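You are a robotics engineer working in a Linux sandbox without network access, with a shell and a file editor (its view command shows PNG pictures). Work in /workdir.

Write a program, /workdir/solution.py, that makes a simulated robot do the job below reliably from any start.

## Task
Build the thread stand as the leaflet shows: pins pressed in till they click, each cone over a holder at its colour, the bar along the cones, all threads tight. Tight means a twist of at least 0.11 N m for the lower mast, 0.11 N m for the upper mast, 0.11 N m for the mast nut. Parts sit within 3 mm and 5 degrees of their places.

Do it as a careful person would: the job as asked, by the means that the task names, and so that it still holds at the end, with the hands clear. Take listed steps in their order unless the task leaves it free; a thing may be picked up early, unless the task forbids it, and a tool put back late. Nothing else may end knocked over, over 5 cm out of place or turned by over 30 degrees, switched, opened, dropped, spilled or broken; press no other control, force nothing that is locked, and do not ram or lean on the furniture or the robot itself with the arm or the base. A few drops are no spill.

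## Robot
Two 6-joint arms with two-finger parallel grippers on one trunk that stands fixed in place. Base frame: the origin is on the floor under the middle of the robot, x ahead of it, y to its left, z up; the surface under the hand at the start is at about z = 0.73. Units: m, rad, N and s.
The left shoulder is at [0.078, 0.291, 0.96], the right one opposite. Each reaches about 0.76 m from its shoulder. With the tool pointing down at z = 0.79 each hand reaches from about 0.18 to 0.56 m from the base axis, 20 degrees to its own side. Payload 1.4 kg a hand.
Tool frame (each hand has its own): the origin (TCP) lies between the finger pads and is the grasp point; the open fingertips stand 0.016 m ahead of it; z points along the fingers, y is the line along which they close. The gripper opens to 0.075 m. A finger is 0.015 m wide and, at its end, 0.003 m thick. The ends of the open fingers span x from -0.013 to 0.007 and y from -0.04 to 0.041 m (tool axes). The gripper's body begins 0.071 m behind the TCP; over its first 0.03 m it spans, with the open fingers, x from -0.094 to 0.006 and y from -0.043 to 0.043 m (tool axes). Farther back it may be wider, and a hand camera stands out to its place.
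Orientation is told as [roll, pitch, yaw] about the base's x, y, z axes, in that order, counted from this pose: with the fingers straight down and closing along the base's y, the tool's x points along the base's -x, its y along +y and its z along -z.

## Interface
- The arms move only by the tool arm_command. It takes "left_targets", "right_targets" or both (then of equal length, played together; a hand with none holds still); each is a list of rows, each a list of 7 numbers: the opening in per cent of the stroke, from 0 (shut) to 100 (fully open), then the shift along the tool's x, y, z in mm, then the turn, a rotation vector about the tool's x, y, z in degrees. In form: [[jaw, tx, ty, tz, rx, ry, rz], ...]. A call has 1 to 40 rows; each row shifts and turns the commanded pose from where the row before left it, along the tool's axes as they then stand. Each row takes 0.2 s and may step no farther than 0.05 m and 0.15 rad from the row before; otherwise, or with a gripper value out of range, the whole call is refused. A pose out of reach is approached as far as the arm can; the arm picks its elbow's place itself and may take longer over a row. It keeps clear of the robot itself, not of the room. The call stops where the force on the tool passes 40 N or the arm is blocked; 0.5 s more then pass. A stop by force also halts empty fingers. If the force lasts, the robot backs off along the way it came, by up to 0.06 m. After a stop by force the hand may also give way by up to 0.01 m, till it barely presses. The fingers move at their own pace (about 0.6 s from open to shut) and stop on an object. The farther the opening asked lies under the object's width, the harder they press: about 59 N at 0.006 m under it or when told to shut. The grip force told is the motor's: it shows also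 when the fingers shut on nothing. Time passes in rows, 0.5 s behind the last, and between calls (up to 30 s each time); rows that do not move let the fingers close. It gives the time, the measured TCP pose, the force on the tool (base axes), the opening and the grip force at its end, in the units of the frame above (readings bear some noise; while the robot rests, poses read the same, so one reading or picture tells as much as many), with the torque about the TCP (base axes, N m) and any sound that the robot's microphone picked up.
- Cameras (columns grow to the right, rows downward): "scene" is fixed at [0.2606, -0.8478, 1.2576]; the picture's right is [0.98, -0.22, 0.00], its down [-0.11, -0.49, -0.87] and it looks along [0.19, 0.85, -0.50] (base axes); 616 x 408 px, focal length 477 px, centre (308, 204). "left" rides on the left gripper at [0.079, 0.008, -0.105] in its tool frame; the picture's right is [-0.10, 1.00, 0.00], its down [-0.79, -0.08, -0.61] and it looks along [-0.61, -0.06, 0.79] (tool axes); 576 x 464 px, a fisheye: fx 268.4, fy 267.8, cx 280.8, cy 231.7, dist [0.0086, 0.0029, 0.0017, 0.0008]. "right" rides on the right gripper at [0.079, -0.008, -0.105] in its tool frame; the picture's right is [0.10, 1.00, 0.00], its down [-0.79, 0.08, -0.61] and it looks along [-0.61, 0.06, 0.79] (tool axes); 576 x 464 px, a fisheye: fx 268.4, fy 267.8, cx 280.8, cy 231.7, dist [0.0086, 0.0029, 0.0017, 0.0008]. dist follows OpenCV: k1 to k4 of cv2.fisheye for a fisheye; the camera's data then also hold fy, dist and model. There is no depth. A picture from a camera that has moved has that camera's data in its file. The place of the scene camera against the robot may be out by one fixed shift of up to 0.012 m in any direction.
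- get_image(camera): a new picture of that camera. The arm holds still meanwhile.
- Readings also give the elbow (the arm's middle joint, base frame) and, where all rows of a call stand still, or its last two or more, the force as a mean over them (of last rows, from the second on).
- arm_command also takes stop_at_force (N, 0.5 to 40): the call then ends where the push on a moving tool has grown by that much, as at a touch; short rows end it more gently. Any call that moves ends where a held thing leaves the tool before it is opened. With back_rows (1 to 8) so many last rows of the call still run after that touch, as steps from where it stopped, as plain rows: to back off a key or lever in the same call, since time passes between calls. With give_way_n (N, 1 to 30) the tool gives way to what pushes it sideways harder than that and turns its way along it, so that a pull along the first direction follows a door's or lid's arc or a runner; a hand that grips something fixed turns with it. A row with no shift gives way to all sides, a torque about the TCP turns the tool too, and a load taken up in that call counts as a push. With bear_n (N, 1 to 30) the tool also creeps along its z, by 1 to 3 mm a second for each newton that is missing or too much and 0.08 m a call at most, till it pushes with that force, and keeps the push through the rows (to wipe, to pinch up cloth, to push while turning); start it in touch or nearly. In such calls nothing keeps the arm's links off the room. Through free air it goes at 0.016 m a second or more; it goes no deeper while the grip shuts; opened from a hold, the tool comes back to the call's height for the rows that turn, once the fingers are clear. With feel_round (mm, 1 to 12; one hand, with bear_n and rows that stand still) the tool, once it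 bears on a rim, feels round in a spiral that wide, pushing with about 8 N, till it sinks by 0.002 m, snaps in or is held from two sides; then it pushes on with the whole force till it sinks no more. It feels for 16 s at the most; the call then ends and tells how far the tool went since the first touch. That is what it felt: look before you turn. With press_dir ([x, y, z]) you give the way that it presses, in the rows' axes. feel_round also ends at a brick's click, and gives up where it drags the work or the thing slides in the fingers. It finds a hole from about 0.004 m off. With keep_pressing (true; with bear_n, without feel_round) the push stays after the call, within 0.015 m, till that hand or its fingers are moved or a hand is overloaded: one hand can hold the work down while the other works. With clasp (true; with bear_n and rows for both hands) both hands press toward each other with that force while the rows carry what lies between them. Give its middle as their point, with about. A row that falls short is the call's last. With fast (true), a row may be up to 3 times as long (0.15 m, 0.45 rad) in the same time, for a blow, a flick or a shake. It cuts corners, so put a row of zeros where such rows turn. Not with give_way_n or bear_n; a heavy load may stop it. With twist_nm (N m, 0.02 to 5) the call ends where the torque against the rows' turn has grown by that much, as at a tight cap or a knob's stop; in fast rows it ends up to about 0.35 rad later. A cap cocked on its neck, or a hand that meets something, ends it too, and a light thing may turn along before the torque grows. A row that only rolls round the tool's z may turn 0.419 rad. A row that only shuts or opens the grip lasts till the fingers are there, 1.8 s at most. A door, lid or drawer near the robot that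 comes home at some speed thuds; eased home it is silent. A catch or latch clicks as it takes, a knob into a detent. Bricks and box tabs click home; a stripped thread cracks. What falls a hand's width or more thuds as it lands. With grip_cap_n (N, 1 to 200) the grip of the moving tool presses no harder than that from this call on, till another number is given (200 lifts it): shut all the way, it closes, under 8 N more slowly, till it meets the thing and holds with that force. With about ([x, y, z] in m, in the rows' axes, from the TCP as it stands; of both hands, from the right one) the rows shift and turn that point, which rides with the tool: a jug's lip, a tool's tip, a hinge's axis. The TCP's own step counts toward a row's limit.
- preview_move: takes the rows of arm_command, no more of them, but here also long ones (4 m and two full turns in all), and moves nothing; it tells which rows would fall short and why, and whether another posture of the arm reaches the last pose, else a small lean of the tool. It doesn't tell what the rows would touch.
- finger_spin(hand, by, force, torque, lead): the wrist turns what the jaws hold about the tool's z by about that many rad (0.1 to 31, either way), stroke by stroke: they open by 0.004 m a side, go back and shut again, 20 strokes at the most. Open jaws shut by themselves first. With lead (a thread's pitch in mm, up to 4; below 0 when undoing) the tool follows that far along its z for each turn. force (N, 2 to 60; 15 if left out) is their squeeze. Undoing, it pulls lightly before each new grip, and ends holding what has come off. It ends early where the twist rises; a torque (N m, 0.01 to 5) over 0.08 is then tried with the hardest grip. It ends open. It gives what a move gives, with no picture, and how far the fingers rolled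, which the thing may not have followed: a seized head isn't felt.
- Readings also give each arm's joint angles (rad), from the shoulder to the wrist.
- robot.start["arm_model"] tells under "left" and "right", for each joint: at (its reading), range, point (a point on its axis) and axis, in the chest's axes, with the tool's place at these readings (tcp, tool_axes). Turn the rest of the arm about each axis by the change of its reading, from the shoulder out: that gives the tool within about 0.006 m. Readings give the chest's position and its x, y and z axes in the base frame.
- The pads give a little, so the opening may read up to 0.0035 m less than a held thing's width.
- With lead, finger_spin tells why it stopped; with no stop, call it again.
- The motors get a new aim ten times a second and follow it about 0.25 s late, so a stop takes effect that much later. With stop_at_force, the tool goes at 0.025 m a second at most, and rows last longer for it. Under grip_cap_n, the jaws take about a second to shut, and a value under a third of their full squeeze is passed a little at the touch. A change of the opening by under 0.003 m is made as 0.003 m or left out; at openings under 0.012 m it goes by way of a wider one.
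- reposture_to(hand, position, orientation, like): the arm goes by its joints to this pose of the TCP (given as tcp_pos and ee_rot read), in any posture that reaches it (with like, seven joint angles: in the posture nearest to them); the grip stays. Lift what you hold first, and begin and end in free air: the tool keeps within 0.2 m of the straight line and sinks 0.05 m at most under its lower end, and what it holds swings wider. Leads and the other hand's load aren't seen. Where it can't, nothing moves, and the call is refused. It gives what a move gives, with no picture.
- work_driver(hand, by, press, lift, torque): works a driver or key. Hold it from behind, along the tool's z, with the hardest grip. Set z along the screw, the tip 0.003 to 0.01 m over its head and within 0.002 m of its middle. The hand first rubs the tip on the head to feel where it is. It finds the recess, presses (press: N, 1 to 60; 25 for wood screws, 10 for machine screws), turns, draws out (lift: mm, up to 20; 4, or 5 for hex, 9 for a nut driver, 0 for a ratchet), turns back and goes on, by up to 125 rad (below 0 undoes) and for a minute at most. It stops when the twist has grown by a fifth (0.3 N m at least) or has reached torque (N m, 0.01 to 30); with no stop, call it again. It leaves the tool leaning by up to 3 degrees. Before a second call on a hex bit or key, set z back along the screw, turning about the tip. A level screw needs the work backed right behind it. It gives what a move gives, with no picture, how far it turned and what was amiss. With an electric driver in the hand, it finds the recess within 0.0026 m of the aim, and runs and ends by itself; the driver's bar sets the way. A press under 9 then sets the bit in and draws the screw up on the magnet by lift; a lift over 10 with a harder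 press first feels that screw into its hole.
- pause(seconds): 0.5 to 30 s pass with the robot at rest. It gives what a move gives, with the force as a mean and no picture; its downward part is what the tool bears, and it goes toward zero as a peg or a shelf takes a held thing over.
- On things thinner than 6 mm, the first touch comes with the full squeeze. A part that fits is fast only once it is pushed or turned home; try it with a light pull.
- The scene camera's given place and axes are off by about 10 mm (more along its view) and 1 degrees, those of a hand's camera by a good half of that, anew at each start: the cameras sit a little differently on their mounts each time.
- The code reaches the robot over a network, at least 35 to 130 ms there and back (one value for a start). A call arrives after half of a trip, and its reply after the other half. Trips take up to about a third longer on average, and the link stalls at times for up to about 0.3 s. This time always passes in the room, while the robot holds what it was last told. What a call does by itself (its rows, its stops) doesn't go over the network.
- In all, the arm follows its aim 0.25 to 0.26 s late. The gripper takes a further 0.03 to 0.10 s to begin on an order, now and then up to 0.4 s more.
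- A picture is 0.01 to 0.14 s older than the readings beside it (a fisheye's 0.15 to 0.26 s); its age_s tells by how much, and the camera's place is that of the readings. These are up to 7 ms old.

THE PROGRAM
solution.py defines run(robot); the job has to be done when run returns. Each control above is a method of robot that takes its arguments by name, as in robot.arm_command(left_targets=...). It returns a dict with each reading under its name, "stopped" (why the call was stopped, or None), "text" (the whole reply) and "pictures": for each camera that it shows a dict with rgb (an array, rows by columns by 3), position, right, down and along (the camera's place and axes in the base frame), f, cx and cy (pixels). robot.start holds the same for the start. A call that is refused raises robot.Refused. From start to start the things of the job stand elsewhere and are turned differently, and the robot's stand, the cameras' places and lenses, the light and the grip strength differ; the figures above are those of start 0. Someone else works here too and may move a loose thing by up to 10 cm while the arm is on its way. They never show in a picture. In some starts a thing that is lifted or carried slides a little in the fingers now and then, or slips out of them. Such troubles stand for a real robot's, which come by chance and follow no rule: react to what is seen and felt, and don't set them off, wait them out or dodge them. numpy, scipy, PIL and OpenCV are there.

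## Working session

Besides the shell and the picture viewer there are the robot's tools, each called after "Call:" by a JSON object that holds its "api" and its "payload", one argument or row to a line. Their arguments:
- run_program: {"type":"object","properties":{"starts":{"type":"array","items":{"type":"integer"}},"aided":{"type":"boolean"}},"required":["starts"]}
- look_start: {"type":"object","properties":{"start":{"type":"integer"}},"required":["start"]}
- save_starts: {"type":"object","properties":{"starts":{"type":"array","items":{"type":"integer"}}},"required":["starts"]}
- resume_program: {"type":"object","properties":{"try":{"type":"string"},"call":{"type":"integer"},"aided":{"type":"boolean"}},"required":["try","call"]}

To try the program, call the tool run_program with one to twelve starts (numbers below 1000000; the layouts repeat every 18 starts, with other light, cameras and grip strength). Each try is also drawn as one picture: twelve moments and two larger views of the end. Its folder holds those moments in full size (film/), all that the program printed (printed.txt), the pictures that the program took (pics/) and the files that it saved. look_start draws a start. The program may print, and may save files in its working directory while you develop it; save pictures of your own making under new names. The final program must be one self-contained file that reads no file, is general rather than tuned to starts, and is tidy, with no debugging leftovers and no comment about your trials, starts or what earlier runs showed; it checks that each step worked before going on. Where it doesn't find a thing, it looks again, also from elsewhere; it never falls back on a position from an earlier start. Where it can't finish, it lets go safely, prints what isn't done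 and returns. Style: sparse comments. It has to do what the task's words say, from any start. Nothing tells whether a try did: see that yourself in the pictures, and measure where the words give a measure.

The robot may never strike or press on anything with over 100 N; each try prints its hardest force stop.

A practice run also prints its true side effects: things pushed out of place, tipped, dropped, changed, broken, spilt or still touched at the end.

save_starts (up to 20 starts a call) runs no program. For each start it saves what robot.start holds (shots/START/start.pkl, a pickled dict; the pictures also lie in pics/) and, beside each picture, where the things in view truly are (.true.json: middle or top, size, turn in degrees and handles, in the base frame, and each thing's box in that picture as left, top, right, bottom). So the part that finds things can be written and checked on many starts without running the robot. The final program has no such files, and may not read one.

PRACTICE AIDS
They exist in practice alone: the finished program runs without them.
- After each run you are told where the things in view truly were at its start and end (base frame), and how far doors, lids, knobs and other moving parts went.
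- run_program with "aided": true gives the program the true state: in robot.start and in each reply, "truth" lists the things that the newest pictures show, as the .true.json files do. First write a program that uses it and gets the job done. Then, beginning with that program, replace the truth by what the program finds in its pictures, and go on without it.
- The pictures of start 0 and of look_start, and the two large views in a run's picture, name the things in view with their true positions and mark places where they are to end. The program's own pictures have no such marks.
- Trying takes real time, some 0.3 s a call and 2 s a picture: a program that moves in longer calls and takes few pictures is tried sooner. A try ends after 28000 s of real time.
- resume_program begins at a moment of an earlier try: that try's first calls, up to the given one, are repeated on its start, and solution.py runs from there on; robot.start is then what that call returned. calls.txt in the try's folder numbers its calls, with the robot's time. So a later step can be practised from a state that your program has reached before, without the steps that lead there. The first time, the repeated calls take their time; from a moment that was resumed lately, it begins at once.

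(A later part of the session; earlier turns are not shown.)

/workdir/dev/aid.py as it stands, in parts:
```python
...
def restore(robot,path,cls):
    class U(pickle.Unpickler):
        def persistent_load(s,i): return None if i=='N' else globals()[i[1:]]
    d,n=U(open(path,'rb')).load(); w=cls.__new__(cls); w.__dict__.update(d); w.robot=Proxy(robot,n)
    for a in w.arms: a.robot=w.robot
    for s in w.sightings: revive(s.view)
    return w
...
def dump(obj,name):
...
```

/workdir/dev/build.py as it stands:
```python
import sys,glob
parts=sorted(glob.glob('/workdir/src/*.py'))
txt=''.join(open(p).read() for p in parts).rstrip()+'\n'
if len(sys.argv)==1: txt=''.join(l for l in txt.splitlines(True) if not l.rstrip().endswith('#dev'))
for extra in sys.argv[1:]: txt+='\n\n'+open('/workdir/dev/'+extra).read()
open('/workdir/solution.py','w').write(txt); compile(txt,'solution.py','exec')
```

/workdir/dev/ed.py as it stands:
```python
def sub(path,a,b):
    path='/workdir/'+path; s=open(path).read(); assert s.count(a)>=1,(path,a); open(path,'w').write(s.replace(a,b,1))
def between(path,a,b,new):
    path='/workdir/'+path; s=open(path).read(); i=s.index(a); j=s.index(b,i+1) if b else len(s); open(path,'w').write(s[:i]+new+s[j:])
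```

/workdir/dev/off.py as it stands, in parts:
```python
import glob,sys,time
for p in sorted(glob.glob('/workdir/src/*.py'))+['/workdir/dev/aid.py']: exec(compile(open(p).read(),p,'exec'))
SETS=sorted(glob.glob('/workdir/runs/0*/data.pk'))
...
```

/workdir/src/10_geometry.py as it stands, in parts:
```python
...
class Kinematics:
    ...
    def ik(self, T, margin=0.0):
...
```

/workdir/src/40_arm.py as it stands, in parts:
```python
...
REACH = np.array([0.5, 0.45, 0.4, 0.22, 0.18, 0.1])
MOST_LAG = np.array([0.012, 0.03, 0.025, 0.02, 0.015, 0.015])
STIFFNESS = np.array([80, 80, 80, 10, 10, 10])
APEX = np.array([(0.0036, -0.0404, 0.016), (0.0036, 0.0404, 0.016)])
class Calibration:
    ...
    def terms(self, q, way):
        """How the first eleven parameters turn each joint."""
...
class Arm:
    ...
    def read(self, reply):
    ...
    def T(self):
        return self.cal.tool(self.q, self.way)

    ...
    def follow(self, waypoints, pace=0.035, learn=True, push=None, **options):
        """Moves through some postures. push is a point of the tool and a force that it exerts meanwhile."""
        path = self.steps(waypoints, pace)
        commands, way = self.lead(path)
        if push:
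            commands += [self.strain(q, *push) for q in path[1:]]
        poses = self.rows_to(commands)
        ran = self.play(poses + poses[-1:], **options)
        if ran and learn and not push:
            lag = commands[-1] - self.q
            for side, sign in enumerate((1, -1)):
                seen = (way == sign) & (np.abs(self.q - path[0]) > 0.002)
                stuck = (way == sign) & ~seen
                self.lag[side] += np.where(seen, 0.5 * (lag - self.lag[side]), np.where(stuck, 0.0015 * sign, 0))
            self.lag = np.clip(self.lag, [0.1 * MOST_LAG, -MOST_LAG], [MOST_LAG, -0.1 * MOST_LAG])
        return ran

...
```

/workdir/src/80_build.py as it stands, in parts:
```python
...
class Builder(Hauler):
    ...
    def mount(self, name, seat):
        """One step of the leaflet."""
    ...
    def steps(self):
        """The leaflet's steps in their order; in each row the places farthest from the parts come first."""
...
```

```bash
cd /workdir && cut -c1-230 runs/031_start104/printed.txt | head -90; sed -n '/^#755/,/^#764/p' runs/031_start104/log.txt | cut -c1-200
```

```text
MARK s4 lower mast t=0 checkpoint s4 call 339 real 167 cpu 1
  #339 plan 1.57 ('left', 'lower mast', 0.8599999999999999, np.float64(-0.07557959556700951))
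  #341 sight lower mast [ 2.09  1.72 -0.14  0.01 -0.05  0.01] score 0.77 n 114 share 1.00 ([0.691, 0.266], 0.746, 19.0, 0)
  #347 gripped 16.80 57.90 [ 0.47 -0.1  -0.74 -0.13 -0.46 -0.35]
  #350 held 17.0 -14.7 lower mast [-0.42 -0.02 -0.82 -0.    0.13 -0.  ] score 0.71 n 71 share 0.70 ([0.452, -0.074], 0.776, -25.0, 1)
  #353 side lower mast [ -2.19   0.3  -14.86   0.04   0.27   0.09] score 0.96 n 61 share 0.54 ([0.452, -0.074], 0.776, -25.0, 1)
  #353 again lower mast [  0.02  -0.06 -14.63   0.     0.08  -0.  ] score 0.86 n 80 share 0.79 ([0.452, -0.074], 0.776, -25.0, 1)
  #353 sight cone stand base [ 0.81 -1.81  0.19 -0.15 -0.24 -0.1 ] score 0.80 n 288 share 0.77 ([0.445, -0.078], 0.73, -90.0, 0)
  #359 peck 0 [0. 0.] [-0.45 -0.39] -6.88 1.20
  #362 plan 1.82 ('right', 'lower mast', 0.3500000000000001, np.float64(0.5030707864383798))
  #365 sight lower mast [ 0.28  0.39 -0.11 -0.01 -0.08  0.  ] score 0.83 n 113 share 1.00 ([0.451, -0.078], 0.761, -24.0, 0)
  #368 gripped 16.80 58.40 [ 0.55 -0.06  0.64 -0.02  0.24 -0.34]
  #369 on thread 1.92
  #370 stroke 1.20 0.19 True [0.15 0.03 0.04] [-4.5 -4.5  0.3] [ 0.23 -0.17 -0.16]
  #375 stroke 2.40 0.57 True [ 0.24 -0.19  0.01] [-5.8 -6.4  0.3] [-0.88  0.23  0.46]
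  #404 stroke 0.88 3.00 False [ 0.06 -0.02 -0.06] [-0.3 -1.1 -0.8] [0.64 0.43 0.15]
  #408 stroke 0.05 3.01 False [ 0.1   0.25 -0.16] [-2.3 -0.4 -0.2] [-1.56 -1.47 -4.48]
  #413 left 0.73 [ 0.17 -0.12 -0.06  0.06 -0.01 -0.03] lower mast [ 1.23 -1.79  0.51  0.05  0.12 -0.09] score 0.81 n 112 share 1.00 ([0.451, -0.078], 0.757, -22.0, 0)

MARK s5 upper mast t=0 checkpoint s5 call 413 real 235 cpu 4
  #413 plan 1.51 ('left', 'upper mast', 0.98, np.float64(-0.15505022797013582))
  #416 sight upper mast [ 5.33 11.14  0.15  0.01  0.01 -0.  ] score 0.60 n 92 share 0.84 ([0.704, 0.212], 0.746, 27.0, 0)
  #424 gripped 16.80 58.30 [ 0.21  0.56 -0.59  0.43 -0.1   0.3 ]
  #427 held 7.3 -16.9 upper mast [-0.54  0.3  -1.06  0.02  0.15  0.  ] score 0.67 n 62 share 0.64 ([0.46, -0.069], 0.877, -8.0, 1)
  #430 side upper mast [  4.16   0.09 -14.34   0.03  -1.8   -0.08] score 0.71 n 61 share 0.55 ([0.459, -0.069], 0.877, -8.0, 1)
  #430 again upper mast [  2.74   0.15 -16.69  -0.02  -1.69   0.  ] score 0.64 n 81 share 0.82 ([0.459, -0.069], 0.877, -8.0, 1)
  #430 sight cone stand base [ 1.73 -2.31  0.13 -0.04 -0.07 -0.17] score 0.79 n 280 share 0.80 ([0.445, -0.078], 0.73, -90.0, 0)
  #439 peck 0 [0. 0.] [1.08 1.14] -2.40 5.20
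  #444 peck 1 [-1.  -0.5] [-3.66  0.34] -5.43 1.90
  #447 plan 1.82 ('right', 'upper mast', 0.3500000000000001, np.float64(0.5018691083018718))
  #450 sight upper mast [ 1.62  1.82  0.51  0.11 -0.01  0.  ] score 0.67 n 111 share 1.00 ([0.451, -0.078], 0.871, -9.0, 0)
  #454 gripped 16.80 57.80 [ 0.92 -0.5  -0.91 -0.03  0.25 -0.94]
  #455 on thread 1.58
  #456 stroke 1.21 0.19 True [ 0.13 -0.13  0.04] [-5.6 -5.2  0.1] [ 0.53 -0.58 -0.05]
  #460 stroke 2.41 0.58 True [0.12 0.08 0.09] [-2.8 -3.1  0.2] [-0.65  0.15 -0.46]
  #490 stroke 0.94 3.02 False [ 0.14  0.1  -0.19] [-1.3 -0.3 -0.5] [ 2.18  3.05 -2.11]
  #494 stroke 0.07 3.03 False [ 0.06  0.17 -0.19] [-1.7  0.  -0.4] [-0.15  0.22 -1.91]
  #499 left 0.75 [ 0.12 -0.29  0.02 -0.01  0.    0.  ] upper mast [ 0.51 -1.37 -0.11 -0.08  0.08  0.12] score 0.67 n 110 share 1.00 ([0.451, -0.078], 0.867, -9.0, 0)

MARK s6 cone holder t=0 checkpoint s6 call 499 real 315 cpu 8
  #499 plan 1.75 ('right', 'cone holder', 0.4999999999999999, np.float64(0.9676751377744247))
  #501 sight cone holder [-1.31 -0.59 -0.19  0.01  0.03  0.01] score 0.55 n 87 share 1.00 ([0.374, 0.168], 0.73, -144.0, 0)
  #509 gripped 41.40 57.80 [ 5.01  0.15  2.35  0.34  0.07 -0.57]
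  #512 held -2.9 1.0 cone holder [ 0.37 -0.25  1.05 -0.01 -0.   -0.  ] score 0.60 n 69 share 0.79 ([0.456, -0.223], 0.826, 171.0, 1)
  #512 sight cone stand base [ 1.72 -2.55  0.49  0.04 -0.02 -0.08] score 0.74 n 574 share 0.93 ([0.445, -0.078], 0.73, -90.0, 0)
  #520 peck 0 [0. 0.] [-1.87 -1.09] -3.09 0.50
  #522 down [-0.85 -0.61  1.7 ] [-1.2  1.2  1.8]
  #522 down [-0.85 -0.61  1.7 ] [-1.2  1.2  1.8]
  #525 left 0.70 [ 0.68 -0.64 -0.02 -0.03  0.01  0.01] cone holder [ 2.03 -3.39  1.25  0.04  0.04 -0.01] score 0.55 n 79 share 0.91 ([0.451, -0.223], 0.749, 172.0, 0)

MARK s7 cone holder t=0 checkpoint s7 call 525 real 333 cpu 10
  #525 plan 1.25 ('right', 'cone holder', 0.8599999999999999, np.float64(1.03529261797232))
  #527 sight cone holder [-1.48 -0.63  0.09  0.02  0.02  0.01] score 0.50 n 87 share 1.00 ([0.387, 0.268], 0.73, -116.0, 0)
  #535 gripped 42.30 57.80 [10.64  2.14 -0.35  0.01 -0.84 -0.13]
  #538 held -3.0 0.7 cone holder [-0.08 -0.05  0.65  0.02 -0.01 -0.  ] score 0.53 n 42 share 0.75 ([0.456, -0.142], 0.827, -153.0, 1)
  #538 sight cone stand base [ 0.68 -3.83  0.55 -0.07  0.07  0.28] score 0.70 n 439 share 0.91 ([0.445, -0.078], 0.73, -90.0, 0)
  #545 peck 0 [0. 0.] [-0.61 -2.11] -4.99 2.20
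  #547 down [-0.65 -1.41  0.98] [-0.8 -0.8  2.5]
  #547 down [-0.65 -1.41  0.98] [-0.8 -0.8  2.5]
  #550 left 0.65 [ 1.15 -0.54 -0.01 -0.01  0.01  0.  ] cone holder [ 2.18 -3.52  1.    0.12  0.1   0.17] score 0.62 n 78 share 0.90 ([0.451, -0.143], 0.749, -153.0, 0)

MARK s8 cone holder t=0 checkpoint s8 call 550 real 355 cpu 13
  #550 plan 1.60 ('left', 'cone holder', 0.6200000000000001, np.float64(0.24214100856027246))
  #553 sight cone holder [ 0.92  1.26  0.16  0.06 -0.02  0.01] score 0.48 n 87 share 1.00 ([0.389, 0.39], 0.73, -67.0, 0)
  #558 gripped 39.30 58.20 [-1.33 -0.98  1.36 -0.11 -0.08 -0.15]
  #561 held -3.0 1.2 cone holder [-0.05  0.08  1.21  0.03 -0.24 -0.  ] score 0.68 n 73 share 0.84 ([0.459, -0.014], 0.834, -166.0, 1)
  #561 sight cone stand base [ 0.71 -1.7   0.07 -0.06 -0.06 -0.19] score 0.76 n 337 share 0.89 ([0.445, -0.078], 0.73, -90.0, 0)
  #570 peck 0 [0. 0.] [2.68 4.64] -0.92 3.90
  #579 peck 1 [0. 0.] [1.76 6.06] -0.66 5.00
  #581 held -2.3 -0.1 cone holder [-0.15  0.06 -0.05  0.02  0.14 -0.  ] score 0.68 n 73 share 0.84 ([0.464, -0.018], 0.836, -166.0, 2)
  #584 side cone holder [ 0.66 -0.13 -0.37 -0.02 -0.14 -0.02] score 0.70 n 41 share 0.47 ([0.464, -0.018], 0.837, -166.0, 2)
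  #584 again cone holder [-0.02  0.06 -0.07  0.02 -0.01 -0.  ] score 0.67 n 73 share 0.84 ([0.464, -0.018], 0.837, -166.0, 2)
  #584 sight cone stand base [ 0.59 -1.39  0.36 -0.03 -0.1  -0.12] score 0.75 n 315 share 0.89 ([0.445, -0.078], 0.73, -90.0, 0)
  #593 peck 2 [0. 0.] [0.75 4.19] -0.88 3.60
  #602 peck 3 [0. 0.] [-0.21  3.29] -1.09 4.30
  #611 peck 4 [0. 0.] [1.55 1.3 ] -0.90 4.80
  #613 held -2.5 -0.1 cone holder [-0.21  0.04 -0.07  0.01  0.19 -0.  ] score 0.71 n 73 share 0.84 ([0.459, -0.018], 0.835, -166.0, 1)
  #616 side cone holder [ 0.44 -0.24 -0.52 -0.02  0.1  -0.01] score 0.63 n 40 share 0.45 ([0.459, -0.018], 0.835, -166.0, 1)
  #616 again cone holder [-0.15  0.04 -0.09  0.01  0.2  -0.  ] score 0.71 n 73 share 0.84 ([0.459, -0.018], 0.835, -166.0, 1)
  #616 sight cone stand base [ 0.43 -1.08  0.44  0.02 -0.13 -0.12] score 0.72 n 338 share 0.89 ([0.445, -0.078], 0.73, -90.0, 0)
  #624 peck 5 [-0.5 -0.5] [-3.21 -1.41] -6.31 0.40
  #626 down [0.38 1.65 0.24] [-2.3  0.3  1.4]
  #626 down [0.38 1.65 0.24] [-2.3  0.3  1.4]
  #629 left 0.72 [-0.23  0.69 -0.08  0.01  0.02 -0.  ] cone holder [ 0.16 -0.46  0.08 -0.07 -0.04 -0.15] score 0.62 n 63 share 0.72 ([0.452, -0.013], 0.749, -166.0, 0)

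MARK s9 cone holder t=0 checkpoint s9 call 629 real 417 cpu 19
  #629 plan 1.75 ('left', 'cone holder', 0.4999999999999999, np.float64(-0.27594112946572424))
  #631 sight cone holder [ 0.16  1.31 -0.96  0.05  0.06  0.01] score 0.58 n 87 share 1.00 ([0.598, 0.158], 0.73, 140.0, 0)
  #639 gripped 0.00 44.40 [-25.48   0.88  -7.57   0.75  -1.5    0.22]
#755 get_image {'camera': 'left'} 
#756 arm_command {'left_targets': 9} 
#757 arm_command {'left_targets': 4} 
#758 arm_command {'left_targets': 4} 
#759 arm_command {'left_targets': 4} 
#760 arm_command {'left_targets': 4} 
#761 arm_command {'left_targets': 4} 
#762 arm_command {'left_targets': 4} 
#763 arm_command {'left_targets': 4} 
#764 arm_command {'left_targets': 4} 
```

```bash
cd /workdir && cat > dev/e19.py <<'EOF'
_follow=Arm.follow
def follow(self,waypoints,pace=.035,learn=True,push=None,**o):
    q0=self.q.copy(); L=self.lag.copy(); r=_follow(self,waypoints,pace,learn,push,**o)
    c=self.kin.ik(self.command)
    np.set_printoptions(precision=0)
    print('#',self.robot.n,self.name[0],'want',(waypoints[-1]-q0)*1e3,'got',(self.q-q0)*1e3,'cmd-q',(c-self.q)*1e3,'F',self.force,'lag',L[0]*1e3,L[1]*1e3)
    np.set_printoptions(precision=2)
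    return r
Arm.follow=follow
def run(robot):
    w=restore(robot,'/workdir/runs/031_start104/s9.ck',Builder)
    try: w.mount(*w.steps()[9])
    except Trouble as t: print(t)
    robot.get_image(camera='left');robot.get_image(camera='scene')
EOF
python3 dev/build.py aid.py e19.py
```

```text
(no output)
```

Call:
{"api": "resume_program", "payload": {
  "try": "031_start104",
  "call": 629,
  "aided": true
}}

```text
start 104: the program ran to its end; ended at 1126 s after 4 calls; force stops 1, the hardest at 40 N; side effects: none; picture: runs/032_start104/film.png
truly, at the start (base frame, m): cone stand base middle [0.569, -0.099, 0.749], turned -94.0 degrees; cone holder middle [0.389, 0.39, 0.748], turned -67.0 degrees; brown thread cone middle [0.493, -0.456, 0.785], turned -121.0 degrees; cone holder middle [0.387, 0.268, 0.748], turned -116.0 degrees; blue thread cone middle [0.354, -0.266, 0.785], turned 84.0 degrees; cone holder middle [0.374, 0.168, 0.748], turned -144.0 degrees; black thread cone middle [0.589, -0.351, 0.785], turned -88.0 degrees; cone holder middle [0.449, 0.065, 0.748], turned 116.0 degrees; red thread cone middle [0.391, -0.393, 0.785], turned -104.0 degrees; thread guide bar middle [0.43, -0.182, 0.736], turned -84.0 degrees; spool pin middle [0.487, 0.296, 0.776], turned 9.0 degrees; spool pin middle [0.494, 0.253, 0.776], turned 9.0 degrees; spool pin middle [0.5, 0.209, 0.776], turned 9.0 degrees; spool pin middle [0.507, 0.166, 0.776], turned 9.0 degrees; lower mast middle [0.691, 0.266, 0.807], turned 19.0 degrees; upper mast middle [0.711, 0.209, 0.804], turned 19.0 degrees
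truly, at the end (base frame, m): cone stand base middle [0.445, -0.078, 0.749], turned -90.0 degrees; cone holder middle [0.389, 0.39, 0.748], turned -67.0 degrees; brown thread cone middle [0.493, -0.456, 0.785], turned -121.0 degrees; cone holder middle [0.387, 0.268, 0.748], turned -116.0 degrees; blue thread cone middle [0.506, -0.364, 0.785], turned 68.0 degrees; cone holder middle [0.374, 0.168, 0.748], turned -144.0 degrees; black thread cone middle [0.589, -0.351, 0.785], turned -88.0 degrees; cone holder middle [0.598, 0.158, 0.748], turned 140.0 degrees; red thread cone middle [0.391, -0.393, 0.785], turned -104.0 degrees; thread guide bar middle [0.576, -0.09, 0.736], turned -74.0 degrees; spool pin middle [0.45, 0.067, 0.777], turned -23.0 degrees; spool pin middle [0.451, -0.013, 0.777], turned -26.0 degrees; spool pin middle [0.452, -0.143, 0.777], turned -30.0 degrees; spool pin middle [0.452, -0.223, 0.777], turned -25.0 degrees; lower mast middle [0.396, -0.014, 0.758], turned 43.0 degrees; upper mast middle [0.536, 0.04, 0.8], turned 4.0 degrees
  #629 plan 1.75 ('left', 'cone holder', 0.4999999999999999, np.float64(-0.27594112946572424))
# 630 left hand out of reach, approached as far as the arm can: row 8 (row 8: joint 4 at its end (1 is at the shoulder); short by 0.011 m and 0.052 rad)
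# 631 l want [-310.  211. -316.   35.  476.  770.] got [-557. -495. -363.  950.  215.  481.] cmd-q [0. 0. 0. 0. 0. 0.] F [-0. -1. -2.] lag [11.  3. 25.  2.  2.  4.] [-10. -30.  -3. -18. -15.  -5.]
the left arm was stopped on its way
```

```bash
cd /workdir && head -3 runs/031_start104/calls.txt; tail -2 runs/031_start104/calls.txt; wc -l runs/031_start104/calls.txt runs/030_start104/calls.txt runs/032_start104/calls.txt; sed -n 627,631p runs/031_start104/calls.txt;  sed -n 627,631p runs/030_start104/calls.txt; sed -n 627,633p runs/032_start104/calls.txt; sed -n '/^#626/,/^#632/p' runs/031_start104/log.txt | cut -c1-100
```

```text
1 2.2 s arm_command
2 4.0 s arm_command
3 4.0 s get_image
795 1448.4 s arm_command
796 1448.5 s get_image
  796 runs/031_start104/calls.txt
  834 runs/030_start104/calls.txt
  633 runs/032_start104/calls.txt
 2263 total
627 1166.8 s arm_command
628 1169.1 s arm_command
629 1169.2 s get_image
630 1174.2 s arm_command
631 1174.3 s get_image
627 1032.5 s arm_command
628 1032.5 s get_image
629 1035.6 s arm_command
630 1035.7 s get_image
631 1039.0 s arm_command
627 1120.0 s arm_command
628 1122.4 s arm_command
629 1122.5 s get_image
630 1124.9 s arm_command
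631 1125.7 s reposture_to
632 1125.7 s get_image
633 1125.8 s get_image
#626 arm_command {'left_targets': 4} 
#627 arm_command {'left_targets': 4} 
#628 arm_command {'left_targets': 9} 
#629 get_image {'camera': 'left'} 
#630 arm_command {'left_targets': 20} 
#631 get_image {'camera': 'left'} 
#632 arm_command {'left_targets': 9} 
```

```bash
cd /workdir && cat > /tmp/p3.py <<'EOF'
exec(open('/workdir/dev/ed.py').read())
sub('src/40_arm.py','''            self.lag = np.clip(self.lag, [0.1 * MOST_LAG, -MOST_LAG], [MOST_LAG, -0.1 * MOST_LAG])''','''            self.lag = np.clip(self.lag, -0.04, 0.04)''')
sub('src/40_arm.py','''MOST_LAG = np.array([0.012, 0.03, 0.025, 0.02, 0.015, 0.015])
''','')
sub('src/40_arm.py','''        if ran and learn and not push:
''','''        dev_lag(self, path, commands, way, ran, learn and not push)  #dev
        if ran and learn and not push:
''')
open('/workdir/dev/aid.py','a').write('''
def dev_lag(a,path,commands,way,ran,learn):
    load=a.cal.terms(a.q,0)[[1,2,3],[6,7,8]]
    with open('lag.pk','ab') as f: pickle.dump(dict(n=a.robot.n,arm=a.name,q0=path[0],goal=path[-1],q=a.q,cmd=commands[-1],way=way,ran=ran,learn=learn,load=load,held=a.held and a.held.name,lag=a.lag.copy(),F=a.force,rows=len(commands),by=sys._getframe(2).f_code.co_name,p=a.T[:3,3]),f)
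''')
EOF
python3 /tmp/p3.py; python3 dev/build.py aid.py
```

```text
(no output)
```

Call:
{"api": "run_program", "payload": {
  "starts": [104,5],
  "aided": true
}}

```text
start 104: the program ran to its end; ended at 1113 s after 561 calls; force stops 0; side effects: cone holder is still touched; picture: runs/033_start104/film.png
truly, at the start (base frame, m): cone stand base middle [0.569, -0.099, 0.749], turned -94.0 degrees; cone holder middle [0.389, 0.39, 0.748], turned -67.0 degrees; brown thread cone middle [0.493, -0.456, 0.785], turned -121.0 degrees; cone holder middle [0.387, 0.268, 0.748], turned -116.0 degrees; blue thread cone middle [0.354, -0.266, 0.785], turned 84.0 degrees; cone holder middle [0.374, 0.168, 0.748], turned -144.0 degrees; black thread cone middle [0.589, -0.351, 0.785], turned -88.0 degrees; cone holder middle [0.449, 0.065, 0.748], turned 116.0 degrees; red thread cone middle [0.391, -0.393, 0.785], turned -104.0 degrees; thread guide bar middle [0.43, -0.182, 0.736], turned -84.0 degrees; spool pin middle [0.487, 0.296, 0.776], turned 9.0 degrees; spool pin middle [0.494, 0.253, 0.776], turned 9.0 degrees; spool pin middle [0.5, 0.209, 0.776], turned 9.0 degrees; spool pin middle [0.507, 0.166, 0.776], turned 9.0 degrees; lower mast middle [0.691, 0.266, 0.807], turned 19.0 degrees; upper mast middle [0.711, 0.209, 0.804], turned 19.0 degrees
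truly, at the end (base frame, m): cone stand base middle [0.442, -0.076, 0.749], turned -89.0 degrees; cone holder middle [0.446, -0.011, 0.767], turned -148.0 degrees; brown thread cone middle [0.493, -0.456, 0.785], turned -121.0 degrees; cone holder middle [0.449, -0.141, 0.767], turned -110.0 degrees; blue thread cone middle [0.353, -0.319, 0.785], turned 73.0 degrees; cone holder middle [0.451, -0.221, 0.767], turned 173.0 degrees; black thread cone middle [0.589, -0.351, 0.785], turned -88.0 degrees; cone holder middle [0.317, 0.353, 1.054], turned 172.0 degrees; red thread cone middle [0.391, -0.393, 0.785], turned -104.0 degrees; thread guide bar middle [0.629, 0.235, 0.736], turned -62.0 degrees; spool pin middle [0.444, 0.069, 0.777], turned -60.0 degrees; spool pin middle [0.446, -0.012, 0.777], turned -54.0 degrees; spool pin middle [0.449, -0.14, 0.777], turned -55.0 degrees; spool pin middle [0.451, -0.221, 0.777], turned -27.0 degrees; lower mast middle [0.448, -0.076, 0.818], turned -21.0 degrees; upper mast middle [0.448, -0.076, 0.925], turned -13.0 degrees
;    peg board 0.68 [703. 225. 730.] 9999;    mast nut 0.74 [ 675. -130.  730.] 9999;  #533 missing []
  #533 aside cone holder -inf 0 False
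Trouble: there is no free spot for the cone holder.
   at set_aside:1640 < offer:1810 < bring:1861 < mount:1960 < persist:2020 # 533
   truth [('cone holder', [0.318, 0.352, 1.054], 7)]
  #542 base found 0.85 [ 0.08 -0.07 -0.32 -0.01 -0.04  0.05]
    brown thr 0.83 [ 485. -467.  730.] 13;    blue thre 0.86 [ 348. -326.  730.] 8;    black thr 0.80 [ 582. -363.  730.] 13;    red threa 0.86 [ 383. -401.  730.] 11;    thread gu 0.73 [634. 221. 730.] 14;    pin block 0.53 [546. 184. 730.] 9999;    peg board 0.69 [703. 225. 730.] 9999;    mast nut 0.73 [ 673. -130.  730.] 9999;  #542 missing []
  #542 aside cone holder -inf 0 False
Trouble: there is no free spot for the cone holder.
   at set_aside:1640 < offer:1810 < bring:1861 < mount:1960 < persist:2020 # 542
   truth [('cone holder', [0.318, 0.353, 1.054], 7)]
  #551 base found 0.85 [-1.41 -0.22 -0.03 -0.02  0.01 -0.06]
    brown thr 0.82 [ 484. -466.  730.] 13;    blue thre 0.86 [ 348. -327.  730.] 9;    black thr 0.82 [ 583. -363.  730.] 13;    red threa 0.83 [ 383. -401.  730.] 11;    thread gu 0.73 [634. 222. 730.] 14;    pin block 0.53 [547. 184. 730.] 9999;    peg board 0.70 [703. 225. 730.] 9999;    mast nut 0.73 [ 674. -130.  730.] 9999;  #551 missing []
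  #551 aside cone holder -inf 0 False
Trouble: there is no free spot for the cone holder.
   at set_aside:1640 < offer:1810 < bring:1861 < mount:1960 < persist:2020 # 551
   truth [('cone holder', [0.318, 0.353, 1.054], 7)]
  #560 base found 0.85 [-0.07 -0.23 -0.31 -0.01  0.03  0.09]
    brown thr 0.82 [ 484. -467.  730.] 13;    blue thre 0.86 [ 347. -326.  730.] 9;    black thr 0.80 [ 582. -362.  730.] 13;    red threa 0.84 [ 383. -401.  730.] 11;    thread gu 0.74 [635. 222. 730.] 14;    pin block 0.52 [547. 184. 730.] 9999;    peg board 0.70 [703. 225. 730.] 9999;    mast nut 0.72 [ 674. -130.  730.] 9999;  #560 missing []
  #560 aside cone holder -inf 0 False
Trouble: there is no free spot for the cone holder.
   at set_aside:1640 < offer:1810 < bring:1861 < mount:1960 < persist:2020 # 560
   truth [('cone holder', [0.317, 0.353, 1.054], 7)]
Giving up: trying again didn't help.
  #561 aside cone holder -inf 0 False
The hands are not at rest: there is no free spot for the cone holder.
Not fitted: cone holder, brown thread cone, blue thread cone, black thread cone, red thread cone, thread guide bar, mast nut.

start 5: the program ran to its end; ended at 1600 s after 828 calls; force stops 0; side effects: none; picture: runs/033_start5/film.png
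truly, at the start (base frame, m): cone stand base middle [0.697, 0.01, 0.749], turned 80.0 degrees; cone holder middle [0.531, 0.475, 0.748], turned 3.0 degrees; brown thread cone middle [0.686, -0.323, 0.785], turned -114.0 degrees; cone holder middle [0.453, 0.385, 0.748], turned -88.0 degrees; blue thread cone middle [0.424, -0.221, 0.785], turned -15.0 degrees; cone holder middle [0.447, 0.247, 0.748], turned -95.0 degrees; black thread cone middle [0.604, -0.275, 0.785], turned -90.0 degrees; cone holder middle [0.411, 0.041, 0.748], turned -84.0 degrees; red thread cone middle [0.527, -0.441, 0.785], turned 166.0 degrees; thread guide bar middle [0.496, -0.087, 0.736], turned -87.0 degrees; spool pin middle [0.534, 0.366, 0.776], turned 2.0 degrees; spool pin middle [0.536, 0.322, 0.776], turned 2.0 degrees; spool pin middle [0.537, 0.278, 0.776], turned 2.0 degrees; spool pin middle [0.539, 0.234, 0.776], turned 2.0 degrees; lower mast middle [0.652, 0.324, 0.807], turned 27.0 degrees; upper mast middle [0.68, 0.271, 0.804], turned 27.0 degrees
truly, at the end (base frame, m): cone stand base middle [0.48, -0.016, 0.749], turned 81.0 degrees; brown thread cone middle [0.45, -0.158, 0.804], turned -91.0 degrees; blue thread cone middle [0.461, -0.081, 0.804], turned 31.0 degrees; black thread cone middle [0.483, 0.05, 0.804], turned -117.0 degrees; red thread cone middle [0.495, 0.128, 0.804], turned -133.0 degrees; thread guide bar middle [0.473, -0.016, 0.963], turned -99.0 degrees; lower mast middle [0.474, -0.015, 0.818], turned -11.0 degrees; upper mast middle [0.474, -0.015, 0.925], turned -3.0 degrees; mast nut middle [0.474, -0.015, 0.985], turned -107.0 degrees; pin block middle [0.532, 0.3, 0.744], turned -88.0 degrees
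] score 0.75 n 105 share 0.66 ([0.473, -0.013], 0.993, -99.0, 1)
  #744 sight cone stand base [ 1.8   0.63  0.35  0.01 -0.08  0.11] score 0.82 n 99 share 0.37 ([0.48, -0.016], 0.73, 81.0, 0)
  #753 peck 4 [-3.  0.] [-1.08 -0.5 ] -0.21 -0.90
  #761 peck 5 [-3.  0.] [-4.02  0.44] -4.92 1.40
  #763 down [-0.6  -4.85  1.3 ] [3.8 2.1 3.1]
  #763 down [-0.6  -4.85  1.3 ] [3.8 2.1 3.1]
  #766 left 0.82 [-1.29  0.69  0.11  0.   -0.02 -0.17] thread guide bar [-0.59  0.75  0.34  0.13 -0.05 -0.06] score 0.61 n 180 share 0.85 ([0.473, -0.016], 0.957, -99.0, 0)

MARK s15 mast nut t=0 checkpoint s15 call 766 real 767 cpu 84
  #766 plan 1.48 ('left', 'mast nut', 0.8599999999999999, np.float64(-0.05029575038316796))
  #769 sight mast nut [-0.24  0.77 -0.25  0.01  0.02  0.01] score 0.45 n 30 share 0.55 ([0.596, 0.274], 0.73, -106.0, 0)
  #777 gripped 26.40 53.60 [ 0.85  1.25 -1.69  1.03 -0.65  0.15]
  #780 held -2.8 1.0 mast nut [-0.18 -0.03  1.03  0.    0.21 -0.  ] score 0.51 n 35 share 0.64 ([0.478, -0.019], 0.994, -139.0, 1)
  #780 sight cone stand base [ 0.42  3.26 -0.41  0.08  0.1   0.24] score 0.72 n 112 share 0.76 ([0.48, -0.016], 0.73, 81.0, 0)
  #786 peck 0 [0. 0.] [ 0.17 -0.03] -6.14 0.60
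  #787 on thread 7.37
  #788 stroke 1.08 0.17 True [0.11 0.03 0.05] [-10.3   2.1  -2. ] [ 2.84  1.18 -1.1 ]
  #794 stroke 2.21 0.52 True [0.02 0.22 0.06] [-8.   1.6 -0.2] [ 1.93 -1.94  1.88]
# 820 stopped in row 4 (left hand): the held thing left the tool; the commanded pose is now the measured one
Trouble: the mast nut slipped out of the left hand.
   at play:899 < set_jaw:1018 < screw_on:1927 < mount:1971 < persist:2020 # 821
   truth []
Trouble: a move is out of the left arm's reach.
   at postures:971 < slide:979 < back_off:1582 < stand_back:2009 < persist:2017 # 823
   truth []
Trouble: a move is out of the left arm's reach.
   at postures:971 < slide:979 < back_off:1582 < stand_back:2009 < persist:2017 # 824
   truth []
Trouble: a move is out of the left arm's reach.
   at postures:971 < slide:979 < back_off:1582 < stand_back:2009 < persist:2017 # 825
   truth []
Trouble: a move is out of the left arm's reach.
   at postures:971 < slide:979 < back_off:1582 < stand_back:2009 < persist:2017 # 826
   truth []
Trouble: a move is out of the left arm's reach.
   at postures:971 < slide:979 < back_off:1582 < stand_back:2009 < persist:2017 # 827
   truth []
Giving up: trying again didn't help.
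The hands are not at rest: a move is out of the left arm's reach.
Not fitted: mast nut.
```

```bash
cd /workdir && grep -v "^    " runs/033_start104/printed.txt | sed -n '/MARK s6/,$p' | cut -c1-210 | head -60; echo; grep -v "^    " runs/033_start5/printed.txt | sed -n '/MARK s10/,/MARK s15/p' | cut -c1-210; sed -n '/^#812/,/^#823/p' runs/033_start5/log.txt | cut -c1-220
```

```text
MARK s6 cone holder t=0 checkpoint s6 call 439 real 454 cpu 61
  #439 plan 1.75 ('right', 'cone holder', 0.4999999999999999, np.float64(0.9681196587410715))
  #442 sight cone holder [-0.81 -1.32 -0.16  0.01  0.02 -0.  ] score 0.55 n 87 share 1.00 ([0.374, 0.168], 0.73, -144.0, 0)
  #450 gripped 39.00 58.10 [-0.51 -3.72 -3.17 -0.05  0.59 -0.15]
  #454 held -4.8 2.3 cone holder [ 1.69 -0.1   2.18 -0.01  0.12 -0.  ] score 0.61 n 71 share 0.82 ([0.456, -0.224], 0.831, 172.0, 1)
  #454 sight cone stand base [ 0.26 -2.6  -0.03 -0.   -0.08 -0.07] score 0.75 n 566 share 0.91 ([0.442, -0.076], 0.73, -89.0, 0)
  #459 peck 0 [0. 0.] [-2.73  0.28] -4.96 1.00
  #461 down [-1.49 -0.4   1.08] [-0.2  0.3  2.4]
  #461 down [-1.49 -0.4   1.08] [-0.2  0.3  2.4]
  #464 left 0.73 [-0.06 -0.47  0.07 -0.03 -0.01 -0.02] cone holder [ 0.06 -2.48  1.99  0.18 -0.07 -0.09] score 0.58 n 77 share 0.89 ([0.451, -0.221], 0.749, 173.0, 0)

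MARK s7 cone holder t=0 checkpoint s7 call 464 real 478 cpu 64
  #464 plan 1.24 ('right', 'cone holder', 0.8599999999999999, np.float64(1.0363081907369256))
  #466 sight cone holder [-0.99 -1.16 -0.81 -0.07  0.02  0.  ] score 0.51 n 87 share 1.00 ([0.387, 0.268], 0.73, -116.0, 0)
  #469 gripped 38.10 58.30 [-3.73 -1.32 -1.02 -0.1  -0.21 -0.15]
  #472 held -2.9 2.1 cone holder [-0.19  0.05  2.12 -0.02  0.04 -0.  ] score 0.65 n 45 share 0.80 ([0.453, -0.141], 0.833, -110.0, 0)
  #472 sight cone stand base [ 0.85 -3.07 -0.3  -0.12  0.07 -0.  ] score 0.79 n 387 share 0.84 ([0.442, -0.076], 0.73, -89.0, 0)
  #475 peck 0 [0. 0.] [0.14 1.74] -3.94 2.20
  #477 down [-1.16 -0.47  0.75] [1.  0.8 2.6]
  #477 down [-1.16 -0.47  0.75] [1.  0.8 2.6]
  #480 left 0.67 [-0.56 -0.43 -0.03  0.01 -0.03 -0.01] cone holder [-0.8  -3.19  0.3   0.02  0.08  0.02] score 0.60 n 65 share 0.75 ([0.449, -0.141], 0.749, -110.0, 0)

MARK s8 cone holder t=0 checkpoint s8 call 480 real 498 cpu 66
  #480 plan 1.61 ('left', 'cone holder', 0.6200000000000001, np.float64(0.24166172643196734))
  #483 sight cone holder [ 0.96  1.    0.03  0.03 -0.01  0.01] score 0.53 n 87 share 1.00 ([0.389, 0.39], 0.73, -67.0, 0)
  #491 gripped 40.50 57.80 [ 4.33  0.76 -1.46  0.43 -1.28 -0.18]
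  #494 held -4.2 -0.5 cone holder [-0.64 -0.05 -0.35 -0.03 -0.25 -0.  ] score 0.65 n 73 share 0.84 ([0.448, -0.012], 0.83, -147.0, 1)
  #494 sight cone stand base [-0.45 -2.07  0.24 -0.22 -0.1  -0.36] score 0.75 n 358 share 0.87 ([0.442, -0.076], 0.73, -89.0, 0)
  #497 peck 0 [0. 0.] [-0.07 -0.35] -3.67 1.40
  #499 down [-0.56  0.33 -0.74] [-0.5  0.1  4.7]
  #499 down [-0.56  0.33 -0.74] [-0.5  0.1  4.7]
  #502 left 0.69 [ 0.78 -0.42 -0.08  0.01  0.02 -0.  ] cone holder [ 0.32 -1.84 -0.02 -0.09 -0.13 -0.33] score 0.59 n 64 share 0.74 ([0.446, -0.011], 0.749, -148.0, 0)

MARK s9 cone holder t=0 checkpoint s9 call 502 real 515 cpu 68
  #502 plan 1.75 ('left', 'cone holder', 0.4999999999999999, np.float64(-0.2777286553583145))
  #504 sight cone holder [ 1.42  2.04 -0.38  0.06  0.02  0.03] score 0.51 n 72 share 0.83 ([0.596, 0.159], 0.73, 147.0, 0)
  #512 gripped 41.10 58.00 [10.19  0.67  1.69  0.7   0.51 -0.24]
  #513 aside cone holder -inf 0 False
Trouble: there is no free spot for the cone holder.
   at set_aside:1640 < offer:1810 < bring:1879 < mount:1960 < persist:2020 # 513
   truth []
  #524 base found 0.85 [-0.52 -0.87 -0.46 -0.    0.04 -0.14]
  #524 aside cone holder -inf 0 False
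Trouble: there is no free spot for the cone holder.
   at set_aside:1640 < offer:1810 < bring:1861 < mount:1960 < persist:2020 # 524
   truth [('cone holder', [0.319, 0.352, 1.054], 6)]
  #533 base found 0.85 [ 1.31  0.43 -0.14 -0.01 -0.03 -0.11]
  #533 aside cone holder -inf 0 False
Trouble: there is no free spot for the cone holder.
   at set_aside:1640 < offer:1810 < bring:1861 < mount:1960 < persist:2020 # 533
   truth [('cone holder', [0.318, 0.352, 1.054], 7)]
  #542 base found 0.85 [ 0.08 -0.07 -0.32 -0.01 -0.04  0.05]
  #542 aside cone holder -inf 0 False
Trouble: there is no free spot for the cone holder.
   at set_aside:1640 < offer:1810 < bring:1861 < mount:1960 < persist:2020 # 542
   truth [('cone holder', [0.318, 0.353, 1.054], 7)]
  #551 base found 0.85 [-1.41 -0.22 -0.03 -0.02  0.01 -0.06]
  #551 aside cone holder -inf 0 False
Trouble: there is no free spot for the cone holder.
   at set_aside:1640 < offer:1810 < bring:1861 < mount:1960 < persist:2020 # 551

MARK s10 red thread cone t=0 checkpoint s10 call 556 real 555 cpu 66
  #556 plan 1.60 ('right', 'red thread cone', 0.74, np.float64(-0.29847088516559867))
  #559 sight red thread cone [-2.05 -1.    1.13 -0.13 -0.02 -0.01] score 0.67 n 173 share 0.99 ([0.527, -0.441], 0.73, 166.0, 0)
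  #564 gripped 44.90 54.10 [-1.22  0.36 -0.32 -0.27 -0.11 -0.39]
  #568 held -3.0 0.3 red thread cone [-2.17 -0.06  0.35 -0.03  0.66  0.  ] score 0.61 n 120 share 0.83 ([0.493, 0.127], 0.839, -133.0, 1)
  #568 sight cone stand base [-0.02 -0.13 -0.1  -0.    0.01 -0.05] score 0.70 n 92 share 0.37 ([0.48, -0.016], 0.73, 81.0, 0)
  #573 peck 0 [0. 0.] [0.84 0.73] -6.87 0.00
  #579 down [-2.21 -2.62  1.03] [0.5 0.9 3.3]
  #579 down [-2.21 -2.62  1.03] [0.5 0.9 3.3]
  #582 left 0.71 [ 0.5   1.62  0.26  0.02 -0.02  0.01] red thread cone [ 0.98  0.45  0.6   0.02 -0.08 -0.11] score 0.52 n 173 share 0.99 ([0.495, 0.128], 0.749, -133.0, 0)

MARK s11 black thread cone t=0 checkpoint s11 call 582 real 578 cpu 68
  #582 plan -inf None
  #582 aside black thread cone 1.57 1 (array([0.43, 0.23, 0.73]), 0.0, 'right')
  #584 sight black thread cone [-0.96 -1.29  1.25 -0.02 -0.1  -0.01] score 0.63 n 160 share 0.91 ([0.604, -0.275], 0.73, -90.0, 0)
  #587 gripped 44.60 53.70 [ 0.13 -0.03 -0.04 -0.06  0.26  0.05]
  #590 held -7.0 -0.2 black thread cone [-2.56  0.11 -0.27 -0.07  0.67  0.  ] score 0.61 n 118 share 0.81 ([0.423, 0.221], 0.753, -53.0, 1)
  #595 sight black thread cone [ 2.83  1.75  1.75  0.07 -0.1   0.02] score 0.65 n 167 share 0.94 ([0.425, 0.225], 0.73, -53.0, 0)
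  #598 sight black thread cone [-0.5  -2.77  1.4  -0.09  0.01 -0.01] score 0.62 n 173 share 1.00 ([0.425, 0.225], 0.73, -53.0, 0)
  #602 gripped 44.60 54.10 [-0.83  0.19 -0.64 -0.85  0.1  -0.28]
  #605 held -3.0 -0.3 black thread cone [-0.47 -0.27 -0.25 -0.09  0.15  0.  ] score 0.54 n 130 share 0.82 ([0.488, 0.049], 0.841, -117.0, 0)
  #605 sight cone stand base [-4.06  1.39  0.17 -0.12 -0.01 -0.55] score 0.61 n 155 share 0.54 ([0.48, -0.016], 0.73, 81.0, 0)
  #608 peck 0 [0. 0.] [-0.22 -0.18] -9.76 1.30
  #614 down [0.09 1.5  0.33] [-2.   0.4  3. ]
  #614 down [0.09 1.5  0.33] [-2.   0.4  3. ]
  #617 left 0.60 [-3.54  0.56  0.27  0.04 -0.02 -0.07] black thread cone [-3.64  0.66  1.2   0.19  0.22 -0.59] score 0.70 n 164 share 0.95 ([0.483, 0.046], 0.749, -118.0, 0)
  #617 plan 1.45 ('left', 'black thread cone', 0.6200000000000001, np.float64(-1.3270889263662706))
  #619 sight black thread cone [-0.31  0.09  0.51  0.11  0.04  0.  ] score 0.69 n 165 share 0.95 ([0.483, 0.046], 0.749, -118.0, 0)
  #624 gripped 44.90 53.90 [-0.42  0.3  -0.94  0.21 -0.04  0.35]
  #626 held -3.1 0.5 black thread cone [-0.61 -0.63  0.48 -0.08 -0.06 -0.  ] score 0.56 n 100 share 0.63 ([0.482, 0.047], 0.751, -118.0, 0)
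  #626 sight cone stand base [-0.64  0.6   1.25  0.02  0.16 -0.35] score 0.52 n 77 share 0.19 ([0.48, -0.016], 0.73, 81.0, 0)
  #630 down [-1.6   0.79 -0.66] [ 0.7 -0.8  2.3]
  #630 down [-1.6   0.79 -0.66] [ 0.7 -0.8  2.3]
  #633 left 0.59 [ 0.31  1.51  0.13  0.05  0.02 -0.03] black thread cone [ 0.18  1.7   1.03  0.18  0.18 -0.67] score 0.69 n 160 share 0.92 ([0.483, 0.05], 0.749, -117.0, 0)

MARK s12 blue thread cone t=0 checkpoint s12 call 633 real 631 cpu 73
  #633 plan 1.61 ('right', 'blue thread cone', 0.6200000000000001, np.float64(0.06395764109554752))
  #636 sight blue thread cone [-0.46 -0.25  1.21  0.02 -0.07 -0.  ] score 0.68 n 174 share 1.00 ([0.448, -0.274], 0.73, -24.0, 0)
  #639 gripped 45.50 54.00 [ 0.15  0.13  0.49  0.02  0.44 -0.03]
  #642 held -4.8 0.1 blue thread cone [-1.52  0.22  0.11  0.02  0.48 -0.  ] score 0.48 n 131 share 0.83 ([0.461, -0.085], 0.837, 30.0, 2)
  #642 sight cone stand base [-0.08  1.67  0.9   0.01 -0.12  0.2 ] score 0.72 n 117 share 0.38 ([0.48, -0.016], 0.73, 81.0, 0)
  #645 peck 0 [0. 0.] [-0.17 -0.38] -5.83 1.30
  #651 down [-3.02 -1.71  0.29] [-3.1 -1.5  3.3]
  #651 down [-3.02 -1.71  0.29] [-3.1 -1.5  3.3]
  #654 left 0.63 [ 0.61  2.67 -0.03  0.01 -0.01  0.  ] blue thread cone [ 0.16  3.64  1.11  0.13 -0.15  0.11] score 0.40 n 173 share 1.00 ([0.461, -0.08], 0.749, 31.0, 0)
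  #654 plan 1.53 ('right', 'blue thread cone', 0.6200000000000001, np.float64(1.0264279393723956))
  #656 sight blue thread cone [-0.08  0.85  0.38  0.13 -0.06  0.  ] score 0.39 n 173 share 1.00 ([0.461, -0.08], 0.749, 31.0, 0)
  #661 gripped 45.20 54.30 [-0.47 -0.84  0.77 -0.14 -0.33 -0.02]
  #663 held -1.1 0.8 blue thread cone [-0.03  0.24  0.94  0.01 -0.19 -0.  ] score 0.38 n 128 share 0.81 ([0.46, -0.08], 0.75, 32.0, 0)
  #663 sight cone stand base [ 0.33  0.86  1.48  0.09 -0.15  0.17] score 0.58 n 187 share 0.61 ([0.48, -0.016], 0.73, 81.0, 0)
  #667 down [-2.29 -1.13 -0.38] [0.8 0.4 1.5]
  #667 down [-2.29 -1.13 -0.38] [0.8 0.4 1.5]
  #670 left 0.62 [-0.22  2.   -0.03  0.06 -0.02  0.03] blue thread cone [-0.67  2.87  0.86  0.06 -0.13  0.15] score 0.40 n 173 share 1.00 ([0.462, -0.081], 0.749, 31.0, 0)
  #670 plan 1.53 ('right', 'blue thread cone', 0.6200000000000001, np.float64(1.0241043487430777))
  #672 sight blue thread cone [-0.42  0.83  0.4   0.1  -0.06  0.  ] score 0.39 n 173 share 1.00 ([0.462, -0.081], 0.749, 31.0, 0)
  #675 gripped 44.90 54.20 [-1.43 -0.76 -0.87 -0.07 -0.27  0.02]
  #677 held -3.5 0.9 blue thread cone [-0.8   0.04  0.9  -0.   -0.01 -0.  ] score 0.40 n 129 share 0.82 ([0.46, -0.081], 0.75, 31.0, 0)
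  #677 sight cone stand base [-0.5   0.96  1.8   0.03 -0.14  0.1 ] score 0.62 n 182 share 0.61 ([0.48, -0.016], 0.73, 81.0, 0)
  #681 down [-2.6  -1.17 -0.02] [2.1 1.2 0.8]
  #681 down [-2.6  -1.17 -0.02] [2.1 1.2 0.8]
  #684 left 0.66 [-1.98  2.79 -0.01  0.06 -0.02  0.03] blue thread cone [-2.23  3.8   1.28  0.12 -0.18  0.18] score 0.43 n 174 share 1.00 ([0.461, -0.081], 0.749, 31.0, 0)

MARK s13 brown thread cone t=0 checkpoint s13 call 684 real 673 cpu 78
  #684 plan 1.58 ('right', 'brown thread cone', 0.74, np.float64(-0.0400781421836918))
  #686 sight brown thread cone [-1.65 -2.44  0.31 -0.1  -0.01 -0.02] score 0.64 n 164 share 0.94 ([0.686, -0.323], 0.73, -114.0, 0)
  #690 gripped 45.20 53.80 [ 0.42 -0.33  0.47 -0.24 -0.4   0.34]
  #693 held -4.1 -0.0 brown thread cone [ 0.7   0.25  0.18  0.03 -0.07 -0.  ] score 0.59 n 120 share 0.83 ([0.449, -0.159], 0.841, -92.0, 1)
  #693 sight cone stand base [-0.07  0.7   0.59 -0.08 -0.02  0.2 ] score 0.47 n 285 share 0.81 ([0.48, -0.016], 0.73, 81.0, 0)
  #696 peck 0 [0. 0.] [-0.05 -0.43] -8.21 2.20
  #701 down [-0.76  0.34  0.74] [-0.7 -0.7  5. ]
  #701 down [-0.76  0.34  0.74] [-0.7 -0.7  5. ]
  #704 left 0.41 [ 0.17 -0.77 -0.09 -0.05 -0.   -0.01] brown thread cone [ 0.68  0.94  0.77 -0.11 -0.04  0.03] score 0.58 n 175 share 1.00 ([0.45, -0.158], 0.749, -91.0, 0)

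MARK s14 thread guide bar t=0 checkpoint s14 call 704 real 689 cpu 79
  #704 plan 1.30 ('right', 'thread guide bar', 0.6200000000000001, 1.3094984138618186)
  #706 sight thread guide bar [-1.65  0.54  0.37  0.01  0.    0.09] score 0.90 n 137 share 0.86 ([0.575, -0.099], 0.73, -105.0, 0)
  #709 gripped 16.80 54.40 [ 0.13 -0.18  0.3   0.56 -0.25 -0.41]
  #712 held -3.6 1.2 thread guide bar [-0.29  0.09  1.19  0.01 -0.3   0.1 ] score 0.76 n 105 share 0.66 ([0.442, -0.01], 0.996, -99.0, 0)
  #712 sight cone stand base [ 1.42  0.55  0.3   0.15 -0.14  0.08] score 0.61 n 257 share 0.99 ([0.48, -0.016], 0.73, 81.0, 0)
  #719 peck 0 [0. 0.] [ 2.01 -0.21] 0.19 4.60
  #725 peck 1 [-0.5  0. ] [-0.76 -0.22] 0.40 9.10
  #734 peck 2 [0.5 0. ] [ 0.2  -1.33] -0.04 2.00
  #739 peck 3 [0. 1.] [-0.7   0.85] 0.17 6.60
  #741 held -2.5 -0.0 thread guide bar [-0.13 -0.04  0.02  0.    0.05  0.02] score 0.76 n 105 share 0.66 ([0.473, -0.014], 0.993, -99.0, 1)
  #744 side thread guide bar [ 0.95 -0.05 -1.17  0.07  0.18  0.  ] score 0.92 n 194 share 0.92 ([0.473, -0.013], 0.993, -99.0, 1)
  #744 again thread guide bar [-0.19 -0.1  -0.05  0.03  0.12 -0.01] score 0.75 n 105 share 0.66 ([0.473, -0.013], 0.993, -99.0, 1)
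  #744 sight cone stand base [ 1.8   0.63  0.35  0.01 -0.08  0.11] score 0.82 n 99 share 0.37 ([0.48, -0.016], 0.73, 81.0, 0)
  #753 peck 4 [-3.  0.] [-1.08 -0.5 ] -0.21 -0.90
  #761 peck 5 [-3.  0.] [-4.02  0.44] -4.92 1.40
  #763 down [-0.6  -4.85  1.3 ] [3.8 2.1 3.1]
  #763 down [-0.6  -4.85  1.3 ] [3.8 2.1 3.1]
  #766 left 0.82 [-1.29  0.69  0.11  0.   -0.02 -0.17] thread guide bar [-0.59  0.75  0.34  0.13 -0.05 -0.06] score 0.61 n 180 share 0.85 ([0.473, -0.016], 0.957, -99.0, 0)

MARK s15 mast nut t=0 checkpoint s15 call 766 real 767 cpu 84
#812 arm_command {'left_targets': 4} 
#813 arm_command {'left_targets': 22} 
#814 arm_command {'left_targets': 4} 
#815 arm_command {'left_targets': 22, 'twist_nm': 0.28} 
#816 arm_command {'left_targets': 4} 
#817 arm_command {'left_targets': 22} 
#818 arm_command {'left_targets': 2} 
#819 arm_command {'left_targets': 4} 
#820 arm_command {'left_targets': 4} stopped in row 4 (left hand): the held thing left the tool; the commanded pose is now the measured one
#821 pause {'seconds': 0.5} 
#822 get_image {'camera': 'scene'} 
#823 arm_command {'left_targets': 4} 
```

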